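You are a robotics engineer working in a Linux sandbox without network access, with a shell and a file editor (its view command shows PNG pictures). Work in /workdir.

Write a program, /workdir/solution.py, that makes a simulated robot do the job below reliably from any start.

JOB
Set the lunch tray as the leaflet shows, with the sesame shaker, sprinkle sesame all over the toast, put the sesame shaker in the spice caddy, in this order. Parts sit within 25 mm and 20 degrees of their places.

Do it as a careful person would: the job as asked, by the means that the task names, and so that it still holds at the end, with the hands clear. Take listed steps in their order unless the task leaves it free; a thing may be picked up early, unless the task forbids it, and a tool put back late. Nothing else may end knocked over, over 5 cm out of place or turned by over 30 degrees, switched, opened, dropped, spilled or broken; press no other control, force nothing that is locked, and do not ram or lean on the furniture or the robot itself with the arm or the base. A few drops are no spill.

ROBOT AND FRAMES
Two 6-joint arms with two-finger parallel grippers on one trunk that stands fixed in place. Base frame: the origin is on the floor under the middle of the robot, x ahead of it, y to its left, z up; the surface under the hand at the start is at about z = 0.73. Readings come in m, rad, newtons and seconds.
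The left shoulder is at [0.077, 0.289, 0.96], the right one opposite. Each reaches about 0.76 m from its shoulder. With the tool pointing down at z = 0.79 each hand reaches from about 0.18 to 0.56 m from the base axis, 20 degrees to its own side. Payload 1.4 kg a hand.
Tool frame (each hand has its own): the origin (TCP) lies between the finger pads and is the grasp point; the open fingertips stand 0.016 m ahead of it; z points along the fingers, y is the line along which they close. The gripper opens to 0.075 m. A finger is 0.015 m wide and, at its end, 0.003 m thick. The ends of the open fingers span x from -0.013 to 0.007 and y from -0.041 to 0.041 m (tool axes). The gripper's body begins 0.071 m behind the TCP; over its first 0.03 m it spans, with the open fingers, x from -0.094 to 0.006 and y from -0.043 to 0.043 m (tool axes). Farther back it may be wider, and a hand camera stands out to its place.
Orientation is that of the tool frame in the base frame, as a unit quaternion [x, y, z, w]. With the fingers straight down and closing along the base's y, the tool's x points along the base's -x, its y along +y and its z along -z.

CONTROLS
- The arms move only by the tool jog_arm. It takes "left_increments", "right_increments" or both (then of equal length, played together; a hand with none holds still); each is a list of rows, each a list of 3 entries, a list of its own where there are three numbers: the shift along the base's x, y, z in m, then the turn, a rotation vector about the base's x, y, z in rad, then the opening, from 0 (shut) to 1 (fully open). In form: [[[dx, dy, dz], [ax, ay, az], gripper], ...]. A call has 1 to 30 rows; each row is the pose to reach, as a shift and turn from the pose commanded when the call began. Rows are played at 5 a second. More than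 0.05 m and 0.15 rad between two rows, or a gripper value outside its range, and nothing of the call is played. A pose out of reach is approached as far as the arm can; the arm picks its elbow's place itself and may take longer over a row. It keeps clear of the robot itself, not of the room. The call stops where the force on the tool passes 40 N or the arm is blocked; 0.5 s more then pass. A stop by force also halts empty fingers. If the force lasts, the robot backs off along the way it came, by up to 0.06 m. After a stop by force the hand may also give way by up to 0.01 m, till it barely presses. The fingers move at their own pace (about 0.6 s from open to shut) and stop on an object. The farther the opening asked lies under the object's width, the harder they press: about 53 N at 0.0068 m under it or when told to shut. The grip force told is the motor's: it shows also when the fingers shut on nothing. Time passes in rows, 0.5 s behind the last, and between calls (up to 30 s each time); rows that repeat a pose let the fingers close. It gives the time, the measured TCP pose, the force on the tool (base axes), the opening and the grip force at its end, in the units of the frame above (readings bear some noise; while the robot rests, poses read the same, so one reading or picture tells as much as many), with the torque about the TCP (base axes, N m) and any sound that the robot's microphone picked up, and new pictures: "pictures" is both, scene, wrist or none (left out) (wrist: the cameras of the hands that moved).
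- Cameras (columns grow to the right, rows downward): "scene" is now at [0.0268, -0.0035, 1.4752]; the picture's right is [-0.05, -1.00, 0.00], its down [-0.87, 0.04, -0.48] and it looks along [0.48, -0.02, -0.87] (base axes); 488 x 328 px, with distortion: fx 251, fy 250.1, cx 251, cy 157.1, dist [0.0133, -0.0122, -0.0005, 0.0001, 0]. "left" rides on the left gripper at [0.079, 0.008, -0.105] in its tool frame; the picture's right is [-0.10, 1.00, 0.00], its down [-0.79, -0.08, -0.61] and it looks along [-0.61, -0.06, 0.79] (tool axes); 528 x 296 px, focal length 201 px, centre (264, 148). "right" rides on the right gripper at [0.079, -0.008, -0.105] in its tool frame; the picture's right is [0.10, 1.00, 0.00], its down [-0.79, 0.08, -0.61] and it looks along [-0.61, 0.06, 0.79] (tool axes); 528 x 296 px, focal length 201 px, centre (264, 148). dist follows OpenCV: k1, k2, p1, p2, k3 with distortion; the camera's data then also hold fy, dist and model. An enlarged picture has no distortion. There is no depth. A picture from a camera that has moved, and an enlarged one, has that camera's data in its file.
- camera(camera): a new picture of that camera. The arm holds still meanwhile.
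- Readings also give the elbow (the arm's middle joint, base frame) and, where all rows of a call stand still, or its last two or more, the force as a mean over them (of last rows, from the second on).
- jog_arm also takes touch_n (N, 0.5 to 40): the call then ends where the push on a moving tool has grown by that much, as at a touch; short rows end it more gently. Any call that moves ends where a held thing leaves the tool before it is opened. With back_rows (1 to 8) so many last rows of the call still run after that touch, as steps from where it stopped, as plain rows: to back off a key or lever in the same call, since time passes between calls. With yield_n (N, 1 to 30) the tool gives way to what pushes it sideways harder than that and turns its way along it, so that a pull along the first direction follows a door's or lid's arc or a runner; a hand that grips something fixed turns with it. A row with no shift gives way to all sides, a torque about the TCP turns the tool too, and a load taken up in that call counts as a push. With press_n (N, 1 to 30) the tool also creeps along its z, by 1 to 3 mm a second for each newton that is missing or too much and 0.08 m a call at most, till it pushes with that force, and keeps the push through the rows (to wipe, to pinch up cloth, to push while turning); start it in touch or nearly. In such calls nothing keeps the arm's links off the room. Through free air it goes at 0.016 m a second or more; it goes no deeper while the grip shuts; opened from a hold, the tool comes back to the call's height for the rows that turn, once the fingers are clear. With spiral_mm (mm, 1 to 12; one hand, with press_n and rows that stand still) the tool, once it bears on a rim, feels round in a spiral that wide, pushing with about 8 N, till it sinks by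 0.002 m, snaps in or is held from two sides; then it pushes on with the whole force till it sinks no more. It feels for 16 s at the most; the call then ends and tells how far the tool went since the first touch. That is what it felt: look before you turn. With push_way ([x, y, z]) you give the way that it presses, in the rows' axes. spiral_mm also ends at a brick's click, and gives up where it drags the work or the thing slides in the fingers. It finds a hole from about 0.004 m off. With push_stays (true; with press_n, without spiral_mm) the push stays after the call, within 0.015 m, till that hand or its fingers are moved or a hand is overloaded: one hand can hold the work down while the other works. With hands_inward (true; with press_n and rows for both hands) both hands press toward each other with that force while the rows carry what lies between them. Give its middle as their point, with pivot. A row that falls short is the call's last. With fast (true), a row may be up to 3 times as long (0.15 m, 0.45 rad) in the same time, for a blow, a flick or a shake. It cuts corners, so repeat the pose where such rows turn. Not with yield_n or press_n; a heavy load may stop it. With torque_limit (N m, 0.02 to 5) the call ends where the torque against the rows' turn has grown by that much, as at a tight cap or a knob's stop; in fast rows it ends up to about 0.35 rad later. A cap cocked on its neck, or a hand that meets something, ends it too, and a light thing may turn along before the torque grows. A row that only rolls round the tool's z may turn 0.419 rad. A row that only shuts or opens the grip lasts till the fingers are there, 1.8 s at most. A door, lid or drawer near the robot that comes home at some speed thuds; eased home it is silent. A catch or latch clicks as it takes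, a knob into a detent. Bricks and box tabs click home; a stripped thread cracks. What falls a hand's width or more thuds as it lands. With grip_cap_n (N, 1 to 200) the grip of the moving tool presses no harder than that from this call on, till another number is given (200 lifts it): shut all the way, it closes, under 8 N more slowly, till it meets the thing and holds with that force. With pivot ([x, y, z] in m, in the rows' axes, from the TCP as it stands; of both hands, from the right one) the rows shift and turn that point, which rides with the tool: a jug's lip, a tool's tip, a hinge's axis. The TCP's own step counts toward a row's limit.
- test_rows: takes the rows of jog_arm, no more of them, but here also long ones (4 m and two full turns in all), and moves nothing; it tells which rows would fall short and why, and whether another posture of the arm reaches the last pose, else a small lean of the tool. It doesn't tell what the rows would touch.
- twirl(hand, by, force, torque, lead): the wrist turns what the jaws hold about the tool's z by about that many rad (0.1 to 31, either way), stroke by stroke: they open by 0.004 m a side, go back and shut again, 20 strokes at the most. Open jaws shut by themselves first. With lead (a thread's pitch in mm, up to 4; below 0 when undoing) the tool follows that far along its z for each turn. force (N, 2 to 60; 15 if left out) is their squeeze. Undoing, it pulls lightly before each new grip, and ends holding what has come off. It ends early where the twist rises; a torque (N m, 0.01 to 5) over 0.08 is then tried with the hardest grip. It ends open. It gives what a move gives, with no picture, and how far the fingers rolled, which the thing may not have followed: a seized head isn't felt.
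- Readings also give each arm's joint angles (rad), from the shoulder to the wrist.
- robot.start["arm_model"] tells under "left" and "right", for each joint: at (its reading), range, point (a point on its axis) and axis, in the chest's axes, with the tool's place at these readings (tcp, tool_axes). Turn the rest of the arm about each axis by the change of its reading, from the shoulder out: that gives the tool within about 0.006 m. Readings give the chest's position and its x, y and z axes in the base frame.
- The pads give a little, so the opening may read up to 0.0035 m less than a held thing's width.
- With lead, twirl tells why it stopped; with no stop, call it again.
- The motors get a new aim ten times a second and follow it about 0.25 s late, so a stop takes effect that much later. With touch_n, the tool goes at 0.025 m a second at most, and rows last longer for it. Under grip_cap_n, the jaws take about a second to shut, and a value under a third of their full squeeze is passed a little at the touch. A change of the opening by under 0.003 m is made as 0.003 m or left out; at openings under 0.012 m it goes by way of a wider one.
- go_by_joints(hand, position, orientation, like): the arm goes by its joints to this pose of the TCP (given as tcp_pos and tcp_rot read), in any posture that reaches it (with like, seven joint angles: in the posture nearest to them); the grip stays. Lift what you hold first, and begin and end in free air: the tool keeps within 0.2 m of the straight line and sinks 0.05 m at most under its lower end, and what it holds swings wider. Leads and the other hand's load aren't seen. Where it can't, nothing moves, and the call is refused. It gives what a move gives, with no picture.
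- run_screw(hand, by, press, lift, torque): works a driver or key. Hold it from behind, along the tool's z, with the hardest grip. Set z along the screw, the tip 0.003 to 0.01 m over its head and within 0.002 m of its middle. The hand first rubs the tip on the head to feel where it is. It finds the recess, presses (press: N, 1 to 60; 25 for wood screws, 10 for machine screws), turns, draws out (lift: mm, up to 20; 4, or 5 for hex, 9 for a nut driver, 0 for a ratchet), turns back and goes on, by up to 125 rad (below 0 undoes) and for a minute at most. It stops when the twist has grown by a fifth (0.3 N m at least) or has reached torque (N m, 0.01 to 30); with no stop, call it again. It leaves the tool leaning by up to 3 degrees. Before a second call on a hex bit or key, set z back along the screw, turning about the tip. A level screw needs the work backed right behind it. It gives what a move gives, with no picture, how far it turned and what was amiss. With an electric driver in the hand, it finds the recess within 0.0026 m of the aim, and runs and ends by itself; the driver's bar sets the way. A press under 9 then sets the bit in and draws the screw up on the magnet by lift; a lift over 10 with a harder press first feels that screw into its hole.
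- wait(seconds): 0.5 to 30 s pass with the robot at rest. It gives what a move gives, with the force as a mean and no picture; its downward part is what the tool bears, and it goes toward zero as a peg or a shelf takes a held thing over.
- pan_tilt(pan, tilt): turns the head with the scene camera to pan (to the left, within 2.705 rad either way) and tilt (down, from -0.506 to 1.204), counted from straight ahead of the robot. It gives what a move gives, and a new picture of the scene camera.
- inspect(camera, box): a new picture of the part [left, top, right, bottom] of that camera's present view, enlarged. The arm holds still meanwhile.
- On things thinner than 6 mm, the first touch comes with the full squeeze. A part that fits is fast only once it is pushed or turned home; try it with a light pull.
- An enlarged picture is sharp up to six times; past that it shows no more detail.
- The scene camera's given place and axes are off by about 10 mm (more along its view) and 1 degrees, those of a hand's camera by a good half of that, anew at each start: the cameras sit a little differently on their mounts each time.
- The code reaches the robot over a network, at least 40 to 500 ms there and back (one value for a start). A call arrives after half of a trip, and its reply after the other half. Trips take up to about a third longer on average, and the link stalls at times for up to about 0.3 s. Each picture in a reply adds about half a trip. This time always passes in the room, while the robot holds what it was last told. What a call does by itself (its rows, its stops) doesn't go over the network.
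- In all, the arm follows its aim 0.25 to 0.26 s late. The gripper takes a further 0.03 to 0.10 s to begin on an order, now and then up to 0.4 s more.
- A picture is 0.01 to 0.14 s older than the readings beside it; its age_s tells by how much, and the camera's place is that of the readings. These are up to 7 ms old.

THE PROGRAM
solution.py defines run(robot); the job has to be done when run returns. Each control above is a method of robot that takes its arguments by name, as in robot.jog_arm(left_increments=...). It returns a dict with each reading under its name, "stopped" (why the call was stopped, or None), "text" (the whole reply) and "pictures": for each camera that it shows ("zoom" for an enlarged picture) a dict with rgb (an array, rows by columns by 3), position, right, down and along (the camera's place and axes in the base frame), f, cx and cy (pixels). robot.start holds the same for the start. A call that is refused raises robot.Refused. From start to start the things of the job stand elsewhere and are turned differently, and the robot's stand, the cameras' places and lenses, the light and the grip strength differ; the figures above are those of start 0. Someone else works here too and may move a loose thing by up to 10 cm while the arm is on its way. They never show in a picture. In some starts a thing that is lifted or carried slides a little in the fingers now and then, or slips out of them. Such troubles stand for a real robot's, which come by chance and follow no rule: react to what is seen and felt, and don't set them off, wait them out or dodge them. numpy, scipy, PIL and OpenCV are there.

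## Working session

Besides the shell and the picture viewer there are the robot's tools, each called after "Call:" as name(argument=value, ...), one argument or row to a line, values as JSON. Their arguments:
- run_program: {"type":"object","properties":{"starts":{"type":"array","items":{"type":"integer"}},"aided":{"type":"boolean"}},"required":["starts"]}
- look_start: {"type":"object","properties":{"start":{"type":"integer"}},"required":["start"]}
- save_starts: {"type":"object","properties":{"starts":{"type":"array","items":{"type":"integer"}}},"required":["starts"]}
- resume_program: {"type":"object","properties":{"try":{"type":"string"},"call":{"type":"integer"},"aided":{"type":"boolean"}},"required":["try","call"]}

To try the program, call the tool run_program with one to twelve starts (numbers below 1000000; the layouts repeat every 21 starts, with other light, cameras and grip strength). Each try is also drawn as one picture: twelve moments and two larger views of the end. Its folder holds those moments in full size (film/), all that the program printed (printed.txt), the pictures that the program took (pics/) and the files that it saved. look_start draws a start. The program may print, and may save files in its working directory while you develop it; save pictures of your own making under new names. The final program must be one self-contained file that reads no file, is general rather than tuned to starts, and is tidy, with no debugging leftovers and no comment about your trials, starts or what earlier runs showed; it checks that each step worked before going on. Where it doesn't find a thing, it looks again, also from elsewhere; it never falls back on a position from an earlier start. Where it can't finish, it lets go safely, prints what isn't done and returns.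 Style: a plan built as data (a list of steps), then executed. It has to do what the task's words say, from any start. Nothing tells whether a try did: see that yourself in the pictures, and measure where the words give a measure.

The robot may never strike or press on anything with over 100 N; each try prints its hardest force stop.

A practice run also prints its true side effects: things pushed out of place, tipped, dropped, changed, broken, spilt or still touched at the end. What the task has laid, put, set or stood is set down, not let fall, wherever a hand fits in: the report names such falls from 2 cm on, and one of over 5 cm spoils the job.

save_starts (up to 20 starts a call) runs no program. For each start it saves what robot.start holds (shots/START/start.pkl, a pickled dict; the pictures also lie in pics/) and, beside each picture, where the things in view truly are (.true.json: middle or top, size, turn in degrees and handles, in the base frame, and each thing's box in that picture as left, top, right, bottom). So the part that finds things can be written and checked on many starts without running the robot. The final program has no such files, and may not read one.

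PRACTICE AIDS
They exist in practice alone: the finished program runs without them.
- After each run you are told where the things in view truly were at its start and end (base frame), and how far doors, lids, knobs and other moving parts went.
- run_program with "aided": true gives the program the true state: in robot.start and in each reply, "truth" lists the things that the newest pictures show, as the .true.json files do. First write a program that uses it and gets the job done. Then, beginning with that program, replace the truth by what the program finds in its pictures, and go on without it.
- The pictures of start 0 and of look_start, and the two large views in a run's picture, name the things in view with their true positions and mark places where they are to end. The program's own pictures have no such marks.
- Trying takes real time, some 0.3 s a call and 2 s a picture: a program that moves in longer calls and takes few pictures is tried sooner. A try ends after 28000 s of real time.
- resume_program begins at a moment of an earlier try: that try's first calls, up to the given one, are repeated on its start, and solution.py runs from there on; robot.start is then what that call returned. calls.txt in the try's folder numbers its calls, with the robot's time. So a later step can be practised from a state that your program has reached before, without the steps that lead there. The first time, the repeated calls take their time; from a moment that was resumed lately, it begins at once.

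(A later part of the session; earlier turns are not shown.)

```bash
cd /workdir; cat src/a_base.py src/b_things.py
```

```text
"""Sets a school lunch tray as its leaflet shows, sprinkles sesame on the toast, stows the shaker."""
from itertools import product
from typing import Callable, NamedTuple

import cv2
import numpy as np
from scipy.linalg import block_diag
from scipy.optimize import least_squares
from scipy.spatial.transform import Rotation

# ---------------------------------------------------------------- geometry

TABLE = 0.73
UP = np.array([0.0, 0.0, 1.0])
DOWN = np.diag([-1.0, 1.0, -1.0])
SIDE = {"left": 1.0, "right": -1.0}


class Trouble(Exception):
    """Something isn't as expected; the step has to start again from a fresh look."""


def turn(vector):
    return Rotation.from_rotvec(vector).as_matrix()


def rotvec(matrix):
    return Rotation.from_matrix(matrix).as_rotvec()


def about(axis, angle):
    """Rotation matrices about the x (0), y (1) or z (2) axis, for one angle or an array of them."""
    angle = np.asarray(angle, float)
    m = np.zeros(angle.shape + (3, 3))
    i, j = (axis + 1) % 3, (axis + 2) % 3
    m[..., axis, axis] = 1.0
    m[..., i, i] = m[..., j, j] = np.cos(angle)
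    m[..., j, i] = np.sin(angle)
    m[..., i, j] = -np.sin(angle)
    return m


def frame(position=(0.0, 0.0, 0.0), rotation=np.eye(3)):
    """Homogeneous transforms, for one pose or arrays of them."""
    position, rotation = np.asarray(position, float), np.asarray(rotation, float)
    m = np.zeros(np.broadcast_shapes(position.shape[:-1], rotation.shape[:-2]) + (4, 4))
    m[..., :3, :3], m[..., :3, 3], m[..., 3, 3] = rotation, position, 1.0
    return m


def inverse(pose):
    back = np.swapaxes(pose[..., :3, :3], -1, -2)
    return frame(-(back @ pose[..., :3, 3:])[..., 0], back)


def apply(pose, points):
    return np.asarray(points) @ np.swapaxes(pose[..., :3, :3], -1, -2) + (
        pose[..., None, :3, 3] if pose.ndim > 2 else pose[:3, 3])


def shifted(pose, vector):
    return frame(pose[..., :3, 3] + vector, pose[..., :3, :3])


def nudged(pose, twist):
    """The pose shifted by twist[:3] and turned about its own origin by twist[3:] (base axes)."""
    return frame(pose[:3, 3] + twist[:3], turn(twist[3:]) @ pose[:3, :3])


def gap(start, end):
    """The twist that nudges start onto end."""
    return np.r_[end[:3, 3] - start[:3, 3], rotvec(end[:3, :3] @ start[:3, :3].T)]


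def yaw_of(pose):
    return np.arctan2(pose[1, 0], pose[0, 0])


def tilt_of(pose):
    return np.arccos(np.clip(pose[..., 2, 2], -1, 1))


def upright(pose):
    """The pose turned the shortest way till its z is vertical."""
    axis = np.cross(pose[:3, 2], UP)
    return nudged(pose, np.r_[0, 0, 0, axis * tilt_of(pose) / max(np.linalg.norm(axis), 1e-9)])


def looseness(shift, rise, tilt, spin, lever=(0.0, 0.0, 0.0)):
    """The covariance of a pose that may shift, and turn about a point at that lever from its origin."""
    carry = np.eye(6)
    carry[:3, 3:] = np.cross(np.eye(3), lever)
    return carry @ np.diag(np.maximum([shift, shift, rise, tilt, tilt, spin], 1e-5) ** 2) @ carry.T


def wrap(angle, period=2 * np.pi):
    return (angle + period / 2) % period - period / 2


def unit(vector):
    return vector / np.linalg.norm(vector, axis=-1, keepdims=True)


def ramp(value, low, high):
    return np.clip((value - low) / (high - low), 0.0, 1.0)


def circle(radius, z, count=72, x=0.0):
    a = np.arange(count) * 2 * np.pi / count
    return np.c_[x + radius * np.cos(a), radius * np.sin(a), np.full(count, z)]


def lathe(*profile):
    return np.vstack([circle(radius, z) for radius, z in profile])


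def oblong(half_x, half_y, corner, z, x=0.0):
    """Points round a rectangle with rounded corners."""
    a = np.linspace(0, np.pi / 2, 7)
    arc = np.c_[half_x - corner + corner * np.cos(a), half_y - corner + corner * np.sin(a)]
    t = np.linspace(0, 1, 6, endpoint=False)
    quarter = np.vstack([arc, np.c_[t * (half_x - corner), np.full(6, half_y)],
                         np.c_[np.full(6, half_x), t * (half_y - corner)]])
    flat = np.vstack([quarter * sign for sign in ((1, 1), (-1, 1), (-1, -1), (1, -1))])
    return np.c_[flat[:, 0] + x, flat[:, 1], np.full(len(flat), z)]


def grid(xs, ys, zs):
    return np.stack(np.meshgrid(xs, ys, zs), -1).reshape(-1, 3).astype(float)


# ---------------------------------------------------------------- the things

TRAY_FLOOR = 0.004
CADDY_FLOOR = 0.005
HANDLE_X = -0.020
MILK_TOP = 0.072
HOLE_RADIUS = 0.00375
STRAW_RADIUS = 0.0028
SEAT = 0.003


class Shape:
    """What a thing looks like, in its own frame (origin under its middle).

    outlines: (colour, points) whose convex hull is seen as an edge of that colour.
    probes:   (colour, weight, points at one height) that tell it from everything else.
    period:   the turn after which it looks the same; None for round things.
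    """

    def __init__(self, outlines, probes, period=None, needs=0.5, hides=True):
        self.outlines, self.probes, self.period, self.needs, self.hides = outlines, probes, period, needs, hides
        self.points = np.vstack([points for _, points in outlines])


def disc(radius, z):
    return lathe(*[(r, z) for r in np.linspace(0.2, 1, 5) * radius])


def line(x0, x1, y, z):
    return grid(np.linspace(x0, x1, 40), np.atleast_1d(y), [z])


SHAPES = {
    "tray": Shape(
        [("yellow", np.vstack([oblong(0.180, 0.140, 0.028, 0.016), oblong(0.178, 0.138, 0.026, 0.0)]))],
        [("yellow", 1.0, oblong(0.174, 0.134, 0.02, 0.016)), ("yellow", -1.0, oblong(0.190, 0.150, 0.03, 0.016))],
        np.pi, needs=0.4, hides=False),
    "leaflet": Shape(
        [("pale", np.vstack([grid([-0.21, 0.21], [0.0], [0.0]), grid([-0.21, 0.21], [0.12], [0.265])]))],
        [("pale", 0.5, line(-0.2, 0.2, 0.008, 0.0)), ("pale", -0.5, line(-0.2, 0.2, -0.008, 0.0)),
         ("pale", 0.5, grid([-0.203, 0.203], [0.02], [0.044])), ("pale", -0.5, grid([-0.218, 0.218], [0.02], [0.044]))],
        2 * np.pi),
    "plate": Shape(
        [("pale", lathe((0.094, 0.020), (0.0933, 0.017)))],
        [("pale", 1.0, circle(0.090, 0.020)), ("pale", -1.0, circle(0.104, 0.012))], needs=0.45),
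    "toast": Shape(
        [("crumb", oblong(0.061, 0.056, 0.012, 0.020))],
        [("pale", -1.0, oblong(0.056, 0.051, 0.008, 0.020)), ("pale", 1.0, oblong(0.067, 0.062, 0.040, 0.018))],
        np.pi, needs=0.3, hides=False),
    "bowl": Shape(
        [("pale", lathe((0.056, 0.057), (0.049, 0.020), (0.032, 0.0)))],
        [("pale", 0.5, circle(0.054, 0.057)), ("red", 0.5, disc(0.036, 0.042)), ("pale", -0.5, circle(0.066, 0.05))]),
    "salad": Shape(
        [("pale", lathe((0.044, 0.035), (0.0345, 0.005)))],
        [("pale", 1.0, circle(0.041, 0.035)), ("pale", -0.8, circle(0.053, 0.03)), ("red", -1.0, disc(0.03, 0.035)),
         ("blue", -3.0, disc(0.035, 0.035))]),
    "milk": Shape(
        [("carton", np.vstack([oblong(0.027, 0.027, 0.001, z) for z in (0.0, 0.072)])), ("blue", circle(0.008, 0.072))],
        [("blue", 0.5, circle(0.0065, 0.072)), ("pale", 0.3, circle(0.014, 0.072)), ("blue", -0.3, circle(0.014, 0.072)),
         ("pale", 0.3, oblong(0.024, 0.024, 0.001, 0.072)), ("pale", -0.3, oblong(0.031, 0.031, 0.001, 0.072))],
        np.pi / 2),
    "mandarin": Shape(
        [("orange", lathe((0.012, 0.039), (0.0205, 0.0353), (0.0246, 0.0295), (0.027, 0.020), (0.0246, 0.0105),
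                          (0.0205, 0.0047), (0.012, 0.0)))],
        [("orange", 1.0, disc(0.022, 0.022)), ("orange", -1.0, circle(0.036, 0.022))]),
    "jelly": Shape(
        [("cup", lathe((0.026, 0.0335), (0.018, 0.0))), ("purple", circle(0.0085, 0.0335))],
        [("purple", 0.4, disc(0.006, 0.034)), ("pale", 0.3, circle(0.013, 0.034)), ("purple", -0.3, circle(0.013, 0.034)),
         ("purple", 0.3, circle(0.0195, 0.034))]),
    "spoon": Shape(
        [("green", np.vstack([oblong(0.0545, 0.006, 0.004, z, HANDLE_X) for z in (0.001, 0.007)])),
         ("pale", circle(0.016, 0.007) * [1.25, 1, 1] + [0.0555, 0, 0])],
        [("green", 0.7, line(-0.07, 0.03, 0.0, 0.005)), ("green", -0.7, line(-0.07, 0.03, [-0.014, 0.014], 0.005)),
         ("pale", 0.3, disc(0.012, 0.005) + [0.056, 0, 0])],
        2 * np.pi, hides=False),
    "straw": Shape(
        [("red", lathe((STRAW_RADIUS, 0.0), (STRAW_RADIUS, 0.125)))],
        [probe for z in np.linspace(0.04, 0.12, 6)
         for probe in (("red", 1 / 6, circle(0.0005, z)), ("red", -1 / 6, circle(0.011, z)))]
        + [("red", -0.3, circle(0.0005, 0.14))],
        needs=0.4),
    "shaker": Shape(
        [("collar", lathe((0.0118, 0.086), (0.0118, 0.078)))],
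        [("moss", 1.0, circle(0.0108, 0.082)), ("moss", -1.2, circle(0.019, 0.084)), ("moss", -0.7, circle(0.003, 0.085))],
        needs=0.3, hides=False),
    "caddy": Shape(
        [("dark", np.vstack([oblong(0.049, 0.039, 0.008, z) for z in (0.0, 0.020)]))],
        [("dark", 0.5, oblong(0.044, 0.034, 0.006, 0.012)), ("dark", 0.5, oblong(0.025, 0.018, 0.006, 0.012)),
         ("dark", -1.0, oblong(0.062, 0.052, 0.012, 0.012))],
        np.pi, needs=0.4),
}


class Solid(NamedTuple):
    """An upright prism with rounded corners, in its thing's frame; with a wall, only its rim."""
    half_x: float
    half_y: float
    corner: float
    top: float
    wall: float = 0.0
    x: float = 0.0
    y: float = 0.0


def cylinder(radius, top):
    return [Solid(radius, radius, radius, top)]


SOLIDS = {
    "tray": [Solid(0.180, 0.140, 0.028, TRAY_FLOOR), Solid(0.180, 0.140, 0.028, 0.016, wall=0.007)],
    "leaflet": [Solid(0.215, 0.1, 0.0, 0.09 * (k + 1), y=0.095 + 0.02 * k) for k in range(3)],
    "plate": cylinder(0.094, 0.020),
    "toast": [Solid(0.063, 0.060, 0.012, 0.022)],
    "bowl": cylinder(0.056, 0.057),
    "salad": cylinder(0.044, 0.036),
    "milk": [Solid(0.027, 0.027, 0.001, 0.072)],
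    "mandarin": cylinder(0.027, 0.040),
    "jelly": cylinder(0.026, 0.034),
    "spoon": [Solid(0.0755, 0.007, 0.004, 0.008), Solid(0.020, 0.016, 0.016, 0.008, x=0.0555)],
    "rest": [Solid(0.006, 0.016, 0.0, 0.005, x=x) for x in (-0.040, 0.025)],
    "straw": cylinder(0.007, 0.125),
    "holder": cylinder(0.028, 0.030),
    "shaker": cylinder(0.021, 0.086),
    "caddy": [Solid(0.050, 0.040, 0.008, CADDY_FLOOR), Solid(0.050, 0.040, 0.008, 0.022, wall=0.006)],
    "robot": [Solid(0.16, 0.44, 0.0, 0.13)],
}


class Hold(NamedTuple):
    """How a thing is gripped: at one of some points of its own frame, with the fingers closing along its y."""
    points: list
    depth: float            # how far the fingertips reach past that point
    width: float
    opening: float
    force: float
    spins: int              # the turns about its axis that leave it the same
    flare: float = 0.0      # how far the gripped wall leans outward
    leans: tuple = (0.0,)   # how far the fingers may lean against the gripped faces
    speed: float = 0.03     # metres per row while it is carried
    sag: float = 0.08       # how far it may have tipped in the fingers since it was last seen
    frail: bool = False     # whether the first touch of a shutting grip would crush it


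HOLDS = {
    "plate": Hold([(0, 0.0925, 0.020)], 0.012, 0.003, 0.020, 200, 36, flare=0.3, speed=0.02),
    "bowl": Hold([(0, 0.0545, 0.057)], 0.013, 0.003, 0.020, 200, 24, flare=0.19, speed=0.016),
    "salad": Hold([(0, 0.0425, 0.035)], 0.012, 0.003, 0.016, 200, 24, flare=0.3, speed=0.02),
    "milk": Hold([(0, 0, 0.050)], 0.014, 0.054, 0.075, 8, 4),
    "mandarin": Hold([(0, 0, 0.021)], 0.011, 0.054, 0.072, 6, 24),
    "jelly": Hold([(0, 0, 0.032)], 0.013, 0.052, 0.070, 6, 24),
    "spoon": Hold([(x, 0, 0.004) for x in (-0.005, -0.018, -0.060)], 0.004, 0.012, 0.026, 25, 1,
                  leans=tuple(np.linspace(-0.72, 0.72, 13))),
    "straw": Hold([(0, 0, 0.108), (0, 0, 0.094)], 0.012, 0.006, 0.026, 200, 24, frail=True),
    "shaker": Hold([(0, 0, 0.048)], 0.014, 0.042, 0.066, 25, 24, sag=0.01),
}


def riders(name, poses):
    """What lies on the named thing or sticks in it."""
    return [rider for rider, carrier in (("toast", "plate"), ("straw", "milk")) if carrier == name
            and rider in poses and name in poses and np.linalg.norm((poses[rider] - poses[name])[:2, 3]) < 0.028]


def without(poses, name):
    """All things but one and its riders."""
    return {other: pose for other, pose in poses.items() if other not in (name, *riders(name, poses))}
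```

```bash
cd /workdir; cat src/c_vision.py src/d_arm.py
```

```text
# ---------------------------------------------------------------- pictures

TRAY_HUE = np.array([1.0, 0.81, 0.29])


class View:
    """A picture with its pinhole camera; the camera's frame has x right, y down and z along."""

    def __init__(self, picture, gains=(1.0, 1.0, 1.0), pose=None):
        self.rgb = picture["rgb"].astype(np.float32) * np.float32(gains)
        self.given = frame(picture["position"], Rotation.from_matrix(
            np.c_[picture["right"], picture["down"], picture["along"]]).as_matrix())
        self.pose = self.given if pose is None else pose
        self.f, self.centre = picture["f"], np.array([picture["cx"], picture["cy"]]) - 0.5
        self.size = np.array(self.rgb.shape[1::-1])
        self.blocked = np.zeros(self.rgb.shape[:2], np.float32)
        self.layers = {}

    def local(self, points):
        return (np.asarray(points) - self.pose[:3, 3]) @ self.pose[:3, :3]

    def project(self, points):
        p = self.local(points)
        return self.f * p[..., :2] / np.maximum(p[..., 2:], 1e-3) + self.centre

    def rays(self, pixels):
        p = (np.asarray(pixels, float) - self.centre) / self.f
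        return unit(np.concatenate([p, np.ones_like(p[..., :1])], -1) @ self.pose[:3, :3].T)

    def on_level(self, pixels, z):
        rays = self.rays(pixels)
        return self.pose[:3, 3] + rays * ((z - self.pose[2, 3]) / rays[..., 2:])

    def mask(self, points, margin=0):
        """Where the convex hull of the points lies in the picture."""
        mask = np.zeros(self.rgb.shape[:2], np.uint8)
        points = points[self.local(points)[:, 2] > 0.01]
        if len(points) > 2:
            hull = cv2.convexHull(np.round(self.project(points)).astype(np.int32))
            cv2.fillConvexPoly(mask, hull, 1)
            if margin:
                cv2.polylines(mask, [hull], True, 1, 2 * margin)
        return mask.astype(np.float32)

    def block(self, points, margin=3):
        self.blocked = np.maximum(self.blocked, self.mask(points, margin))

    def layer(self, colour):
        """How much each pixel is of that colour, from 0 to 1."""
        if not self.layers:
            r, g, b = np.moveaxis(cv2.GaussianBlur(self.rgb, (0, 0), 0.6) + 3.0, -1, 0)
            gr, br = g / r, b / r
            wood = (abs(gr - 0.70) < 0.05) & (abs(br - 0.42) < 0.08)
            level = np.median(r[wood]) if wood.mean() > 0.02 else 150.0
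            near = [cv2.blur(x.astype(np.float32), (int(self.f / 4), int(self.f / 4))) for x in (wood * r, wood)]
            shade = r * (near[1] + 0.02) / (near[0] + 0.02 * level)
            m = self.layers
            m["blue"] = ramp(br, 1.1, 1.4) * ramp(gr, 0.95, 1.1) * ramp(b / g, 1.05, 1.2) * ramp(b, 30, 50)
            m["purple"] = ramp(b / g, 1.12, 1.35) * ramp(gr, 0.95, 0.82) * ramp(br, 0.7, 0.9)
            m["green"] = ramp(gr, 0.92, 1.2) * ramp(g / b, 1.1, 1.25)
            m["pale"] = ramp(br, 0.53, 0.72) * ramp(r / level, 0.4, 0.55) * ramp(gr, 0.72, 0.8) * (1 - m["green"])
            m["yellow"] = ramp(gr - br, 0.37, 0.47) * ramp(gr, 0.70, 0.75) * ramp(gr, 1.0, 0.92)
            m["orange"] = ramp(gr, 0.63, 0.56) * ramp(br, 0.32, 0.22) * ramp(gr - br, 0.17, 0.25)
            m["red"] = ramp(gr, 0.56, 0.42) * ramp(gr - br, 0.27, 0.19) * ramp(br, 0.7, 0.55)
            m["rosy"] = ramp(gr, 0.78, 0.62)
            m["dark"] = ramp(shade, 0.85, 0.65) * ramp(gr, 0.88, 0.8) * ramp(gr, 0.45, 0.52) * ramp(br, 0.2, 0.27)
            m["moss"] = ramp(gr, 0.8, 1.05) * ramp(g / b, 1.1, 1.25) * ramp(r / level, 0.85, 0.6)
            m["collar"] = np.maximum(m["green"], ramp(np.maximum(r, g) / level, 0.25, 0.15))
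            m["crumb"] = 1 - m["pale"]
            m["carton"] = np.minimum(m["pale"] + m["blue"], 1)
            m["cup"] = np.minimum(m["pale"] + m["purple"], 1)
        return self.layers[colour]

    def plan_view(self, image, z, corner, shape, cell):
        """The image as it would lie on the level z: rows along the base's y, columns along its x."""
        k = np.array([[self.f, 0, self.centre[0]], [0, self.f, self.centre[1]], [0, 0, 1]])
        plane = np.c_[[cell, 0, 0], [0, cell, 0], np.r_[corner, z] - self.pose[:3, 3]]
        return cv2.warpPerspective(image, k @ self.pose[:3, :3].T @ plane, tuple(shape),
                                   flags=cv2.INTER_LINEAR | cv2.WARP_INVERSE_MAP)


def sample(image, pixels, outside=0.0):
    pixels = np.asarray(pixels, np.float32)
    flat = pixels.reshape(-1, pixels.shape[-2], 2)
    values = cv2.remap(image, flat, None, cv2.INTER_LINEAR, borderValue=outside)
    return values.reshape(pixels.shape[:-1] + image.shape[2:])


def stitch(tiles):
    """One picture from enlarged parts of one camera's view."""
    f = tiles[0]["f"]
    spans = np.array([np.array([-t["cx"], -t["cy"], t["rgb"].shape[1] - t["cx"], t["rgb"].shape[0] - t["cy"]])
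                      * f / t["f"] for t in tiles])
    low = spans[:, :2].min(0)
    size = (spans[:, 2:].max(0) - low).astype(int)
    rgb = np.zeros((size[1], size[0], 3), np.uint8)
    for t in tiles:
        k = f / t["f"]
        move = np.array([[k, 0, k * (0.5 - t["cx"]) - low[0] - 0.5], [0, k, k * (0.5 - t["cy"]) - low[1] - 0.5]])
        cv2.warpAffine(t["rgb"], move, tuple(size), rgb, cv2.INTER_LINEAR, cv2.BORDER_TRANSPARENT)
    return dict(tiles[0], rgb=rgb, f=f, cx=-low[0], cy=-low[1])


def white_balance(picture):
    """Gains that give the tray its usual hue."""
    rgb = picture["rgb"].reshape(-1, 3).astype(float) + 1
    hue = rgb / rgb[:, :1]
    tray = (hue[:, 1] - hue[:, 2] > 0.44) & (abs(hue[:, 1] - 0.81) < 0.1) & (rgb[:, 0] > 100) & (rgb[:, 0] < 250)
    return TRAY_HUE / np.median(hue[tray], 0) if tray.sum() > 500 else np.ones(3)


def specks(plan):
    """Where a picture of the toast shows small spots that are darker or bluer than what is round them."""
    smooth = cv2.GaussianBlur(plan, (0, 0), 0.8)
    ground = cv2.medianBlur(np.clip(smooth, 0, 255).astype(np.uint8), 13).astype(np.float32)
    contrast = np.maximum(ground[..., 0] - smooth[..., 0], smooth[..., 2] - ground[..., 2]) / (ground[..., 0] + 10)
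    return np.argwhere((contrast > 0.1) & (contrast == cv2.dilate(contrast, np.ones((3, 3)))))[:, ::-1]


def sticks_out(view, milk):
    """Whether a straw is seen to stand in the milk's hole."""
    leans = np.linspace(-0.2, 0.2, 17)
    ways = grid(leans, leans, [1.0])[:, None] * np.linspace(0.008, 0.045, 12)[:, None]
    return sample(view.layer("rosy"), view.project(apply(milk, ways + MILK_TOP * UP))).mean(1).max() > 0.55


def detect(view, name, low, high, z, yaws=None):
    """How well the best upright pose of a thing with its middle between two corners matches, and that pose."""
    shape = SHAPES[name]
    radius = max(np.linalg.norm(points[:, :2], axis=1).max() for _, _, points in shape.probes)
    cell = 0.005 if radius > 0.15 else 0.0025
    reach = int(radius / cell) + 2
    corner = np.asarray(low) - reach * cell
    size = ((np.asarray(high) - low) / cell).astype(int) + 2 * reach + 1
    free = 1 - view.blocked
    plans = [[view.plan_view(image, z + points[0, 2], corner, size, cell) for image in (view.layer(colour) * free, free)]
             for colour, _, points in shape.probes]
    if yaws is None:
        yaws = [0.0] if shape.period is None else np.arange(0, shape.period, 2.0 / reach)
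    best = (-np.inf, None)
    for yaw in yaws:
        total = 0.0
        for (plan, shown), (_, weight, points) in zip(plans, shape.probes):
            cells = np.round(points @ about(2, yaw).T / cell).astype(int) + reach
            kernel = np.zeros((2 * reach + 1,) * 2, np.float32)
            np.add.at(kernel, (cells[:, 1], cells[:, 0]), 1 / len(points))
            match, share = (cv2.matchTemplate(image, kernel, cv2.TM_CCORR) for image in (plan, shown))
            total = total + weight * match / np.maximum(0.8 * share + 0.2, 0.6 if weight > 0 else 0.0)
        _, score, _, at = cv2.minMaxLoc(total)
        if score > best[0]:
            best = (score, frame(np.r_[low + np.array(at) * cell, z], about(2, yaw)))
    return best


def outline(view, points, spacing=5.0, most=70):
    """Points on the seen edge of a convex body, with their outward directions in the picture."""
    points = points[view.local(points)[:, 2] > 0.02]
    if len(points) < 3:
        return np.zeros((0, 3)), np.zeros((0, 2))
    pixels = view.project(points)
    ring = cv2.convexHull(pixels.astype(np.float32), returnPoints=False).ravel()
    ahead = np.roll(ring, -1)
    steps = pixels[ahead] - pixels[ring]
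    lengths = np.linalg.norm(steps, axis=1) + 1e-9
    ends = np.cumsum(lengths)
    along = np.linspace(0, ends[-1], int(np.clip(ends[-1] / spacing, 16, 1500)), endpoint=False)
    k = np.searchsorted(ends, along, "right")
    share = 1 - (ends[k] - along) / lengths[k]
    found = points[ring[k]] + share[:, None] * (points[ahead[k]] - points[ring[k]])
    normals = steps[k] @ [[0, -1], [1, 0]] / lengths[k, None]
    pixels = view.project(found)
    inside = np.flatnonzero(np.all((pixels > 4) & (pixels < view.size - 5), 1))
    inside = inside[::len(inside) // most + 1]
    return found[inside], normals[inside]


def visible_edges(view, poses, names):
    """(name, colour, points, normals) of each outline, without what the robot or a nearer thing hides."""
    edges, hidden = [], view.blocked
    order = sorted(poses, key=lambda n: np.inf if n == "tray" else np.linalg.norm(
        apply(poses[n], SHAPES[n].points).mean(0) - view.pose[:3, 3]))
    for name in order:
        for colour, points in SHAPES[name].outlines if name in names else []:
            found, normals = outline(view, apply(poses[name], points))
            if len(found):
                free = sample(hidden, view.project(found)) < 0.5
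                if free.sum() > 3:
                    edges.append((name, colour, found[free], normals[free]))
        if SHAPES[name].hides:
            hidden = np.maximum(hidden, view.mask(apply(poses[name], SHAPES[name].points), 2))
    return edges


def find_edges(view, colour, points, normals, reach):
    """How far out along each normal the colour ends (pixels), and how clearly."""
    steps = np.arange(-reach - 3, reach + 3.1, 0.5)
    pixels = view.project(points)
    profile = sample(view.layer(colour), pixels[:, None] + steps[:, None] * normals[:, None])
    drop = (profile[:, 1:-11] + profile[:, 3:-9] - profile[:, 9:-3] - profile[:, 11:-1]) / 2
    k = np.argmax(drop * np.exp(-0.5 * (steps[6:-6] / reach) ** 2), 1)
    offset, clarity = steps[6:-6][k], drop[np.arange(len(k)), k]
    fine = np.arange(-3, 3.1, 0.5)
    rgb = sample(view.rgb, pixels[:, None] + (offset[:, None] + fine)[..., None] * normals[:, None])
    change = rgb[:, -3:].mean(1) - rgb[:, :3].mean(1)
    slope = np.maximum(np.einsum("nkc,nc->nk", np.diff(rgb, axis=1), change), 0) ** 2
    offset = offset + slope @ (fine[1:] - 0.25) / (slope.sum(1) + 1e-9)
    return offset, clarity * (sample(view.blocked, pixels + offset[:, None] * normals, 1.0) < 0.5)


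def align(view, poses, span):
    """Turns the view's camera by up to span (rad) so that the known things lie on their edges."""
    edges = visible_edges(view, poses, [n for n in poses if n != "leaflet"])
    steps = np.linspace(-span, span, 2 * int(span / 0.012) + 1)
    turns = grid(steps, steps, steps[::3] - steps[::3].mean())
    matrices, score = turn(turns), -2.0 * np.sum((turns / span) ** 2, 1)
    for _, colour, points, normals in edges:
        p = view.local(points[::2]) @ matrices
        pixels = view.f * p[..., :2] / np.maximum(p[..., 2:], 1e-3) + view.centre
        layer = cv2.GaussianBlur(view.layer(colour), (0, 0), 1.5)
        seen = sample(view.blocked, pixels, 1.0) < 0.5
        score += (seen * (sample(layer, pixels - 3 * normals[::2]) - sample(layer, pixels + 3 * normals[::2]))).sum(1)
    view.pose = view.pose @ frame(rotation=matrices[np.argmax(score)])


def fit(view, poses, spreads, camera=None, reaches=(8, 5, 3, 2, 2)):
    """Moves the things, and the camera if it has a prior, till the outlines lie on the picture's edges.

    spreads gives, for each thing to use, how far its pose may be off (the covariance of a twist);
    camera is (expected pose, 6 x 6 covariance). Returns the new poses, the share of each outline that
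    was found and the number of its points in view, and the information that the picture gave on the camera.
    """
    poses, first, names = dict(poses), dict(poses), list(spreads)
    column = {name: 6 + 6 * k for k, name in enumerate(names)}
    size = 6 + 6 * len(names)
    prior = block_diag(np.zeros((6, 6)), *[np.linalg.inv(spreads[name]) for name in names])
    expected, trust = (view.pose, np.eye(6) * 1e14) if camera is None else (camera[0], np.linalg.inv(camera[1]))
    for reach in reaches:
        blocks, seen = [], {name: np.zeros(2) for name in names}
        for name, colour, points, normals in visible_edges(view, poses, names):
            offset, clarity = find_edges(view, colour, points, normals, reach)
            seen[name] += np.sum((clarity > 0.25) & (abs(offset) < 1.5)), len(points)
            p = view.local(points)
            pull = view.f / p[:, 2:] * np.c_[normals, -np.sum(normals * p[:, :2], 1) / p[:, 2]] @ view.pose[:3, :3].T
            rows = np.zeros((len(points), size))
            rows[:, :6] = -np.c_[pull, np.cross(points - view.pose[:3, 3], pull)]
            rows[:, column[name]:column[name] + 6] = np.c_[pull, np.cross(points - poses[name][:3, 3], pull)]
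            blocks.append((rows, offset, ramp(clarity, 0.15, 0.45)))
        back = prior @ np.concatenate([np.zeros(6)] + [gap(poses[n], first[n]) for n in names])
        step = np.zeros(size)
        for scale in (reach, reach / 2, reach / 3, reach / 4):
            normal, right = prior.copy(), back.copy()
            for rows, offset, weight in blocks:
                weight = weight / (1 + ((offset - rows @ step) / max(scale, 0.7)) ** 2) ** 2
                mean, share = weight @ rows, 1 / (weight.sum() + 10.0)  # blur widens a whole outline alike
                normal += rows.T @ (rows * weight[:, None]) - share * np.outer(mean, mean)
                right += rows.T @ (offset * weight) - share * mean * (weight @ offset)
            shown = normal[:6, :6] - normal[:6, 6:] @ np.linalg.solve(normal[6:, 6:], normal[6:, :6])
            normal[:6, :6] += trust
            right[:6] += trust @ gap(view.pose, expected)
            step = np.linalg.solve(normal, right)
        view.pose = nudged(view.pose, step[:6])
        for name in names:
            poses[name] = nudged(poses[name], step[column[name]:column[name] + 6])
    return poses, {name: (hits / max(count, 1), count) for name, (hits, count) in seen.items()}, shown


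# ---------------------------------------------------------------- the robot's build

OPENING = 0.075
WRIST_TO_TCP = np.array([0.044, 0.0, 0.1665])
UPPER_ARM, FOREARM, FOREARM_BEND, WRIST_LINK = 0.264, 0.25224, 0.2402, 0.074
JOINT_LOW = np.array([-2.583, -1.536, 0.035, -1.536, 0.035, -2.059])
JOINT_HIGH = np.array([3.019, 2.059, 3.054, 1.536, 3.107, 2.059])
FINGERTIP = np.array([0.005, 0.0017, 0.016])
# A finger's sections: z, x from, x to, thickness.
FINGER = np.array([[0.016, -0.008, 0.006, 0.003], [-0.004, -0.020, 0.007, 0.007], [-0.066, -0.082, 0.009, 0.028],
                   [-0.085, -0.094, 0.009, 0.029]])


def shoulder(hand):
    return np.array([0.06, 0.3 * SIDE[hand], 0.96])


def chain(hand, joints):
    """The tool's pose, and a point on each joint's axis with that axis, for any array of joint angles."""
    s, q = SIDE[hand], np.moveaxis(np.asarray(joints, float), -1, 0)
    links = (([0, 0, 0], 2, -s, q[0]), ([0.02, 0, 0], 1, 1, q[1]), ([0, 0, UPPER_ARM], 1, 1, q[2]),
             ([-0.06, 0, 0.245], 1, 1, q[3]), ([0, 0, WRIST_LINK], 0, -s, q[4] - np.pi / 2), ([0, 0, 0], 2, -s, q[5]))
    pose, points, axes = frame(shoulder(hand)), [], []
    for offset, axis, sign, angle in links:
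        pose = pose @ frame(offset, about(axis, sign * angle))
        points.append(pose[..., :3, 3])
        axes.append(sign * pose[..., :3, axis])
    return pose @ frame(WRIST_TO_TCP), np.stack(points, -2), np.stack(axes, -2)


def joints_for(hand, tool):
    """Joint angles for tool poses, and the room (rad) that is left to the nearest limit; below 0 is out of reach."""
    s, rotation = SIDE[hand], tool[..., :3, :3]
    wrist = tool[..., :3, 3] - rotation @ WRIST_TO_TCP - shoulder(hand)
    azimuth = np.arctan2(wrist[..., 1], wrist[..., 0])
    local = about(2, -azimuth) @ rotation
    pitch = np.arctan2(local[..., 0, 2], local[..., 2, 2]) % (2 * np.pi)
    out = np.hypot(wrist[..., 0], wrist[..., 1]) - 0.02 - WRIST_LINK * np.sin(pitch)
    up = wrist[..., 2] - WRIST_LINK * np.cos(pitch)
    stretch = (out ** 2 + up ** 2 - UPPER_ARM ** 2 - FOREARM ** 2) / (2 * UPPER_ARM * FOREARM)
    bend = np.arccos(np.clip(stretch, -1, 1))
    lift = np.arctan2(out, up) - np.arctan2(FOREARM * np.sin(bend), UPPER_ARM + FOREARM * np.cos(bend))
    joints = np.stack([-s * azimuth, lift, bend + FOREARM_BEND, pitch - lift - bend - FOREARM_BEND,
                       np.pi / 2 + s * np.arcsin(np.clip(local[..., 1, 2], -1, 1)),
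                       -s * np.arctan2(local[..., 1, 0], local[..., 1, 1])], -1)
    room = np.minimum(joints - JOINT_LOW, JOINT_HIGH - joints).min(-1)
    return joints, np.minimum(room, 1.5 * (0.97 - stretch))


def finger_corners(width, side):
    return np.array([[x, side * (width / 2 + y), z] for z, x0, x1, thick in FINGER for x in (x0, x1) for y in (0, thick)])


BODY_CORNERS = grid([-0.094, 0.009], [-0.045, 0.045], [-0.071, -0.105])


def fingertips_in(view):
    """The pixels of the two open fingers' tips, seen against the tray."""
    warmth = cv2.GaussianBlur(view.rgb[..., 0] - view.rgb[..., 2], (0, 0), 0.8)
    fingers = cv2.morphologyEx((warmth < 0.33 * np.median(warmth)).astype(np.uint8), cv2.MORPH_OPEN, np.ones((2, 2)))
    _, parts = cv2.connectedComponents(fingers)
    tips = []
    for half in np.array_split(np.arange(view.size[0]), 2):
        foot = parts[-3, half]
        if not foot.any():
            return None
        v, u = np.nonzero(parts == np.bincount(foot[foot > 0]).argmax())
        top = v <= v.min() + 2
        tips.append([u[top].mean(), v.min() + 2.5 - top.sum() / (v == v.min() + 2).sum()])
    return np.array(tips)


def fit_mount(view, tool, width):
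    """The camera's true pose on the hand, from where it sees the fingertips; None if they aren't seen."""
    pixels = fingertips_in(view)
    if pixels is None:
        return None
    given = inverse(tool) @ view.given
    tips = np.array([(FINGERTIP + [0, width / 2, 0]) * [1, side, 1] for side in (-1, 1)])
    spread = np.array([0.008, 0.008, 0.008, 0.01, 0.01, 0.01])

    def misfit(twist):
        view.pose = nudged(given, twist)
        return np.r_[(view.project(tips) - pixels).ravel() / 0.7, twist / spread]

    result = least_squares(misfit, np.zeros(6), x_scale=spread)
    return nudged(given, result.x) if result.cost < 40 else None
```

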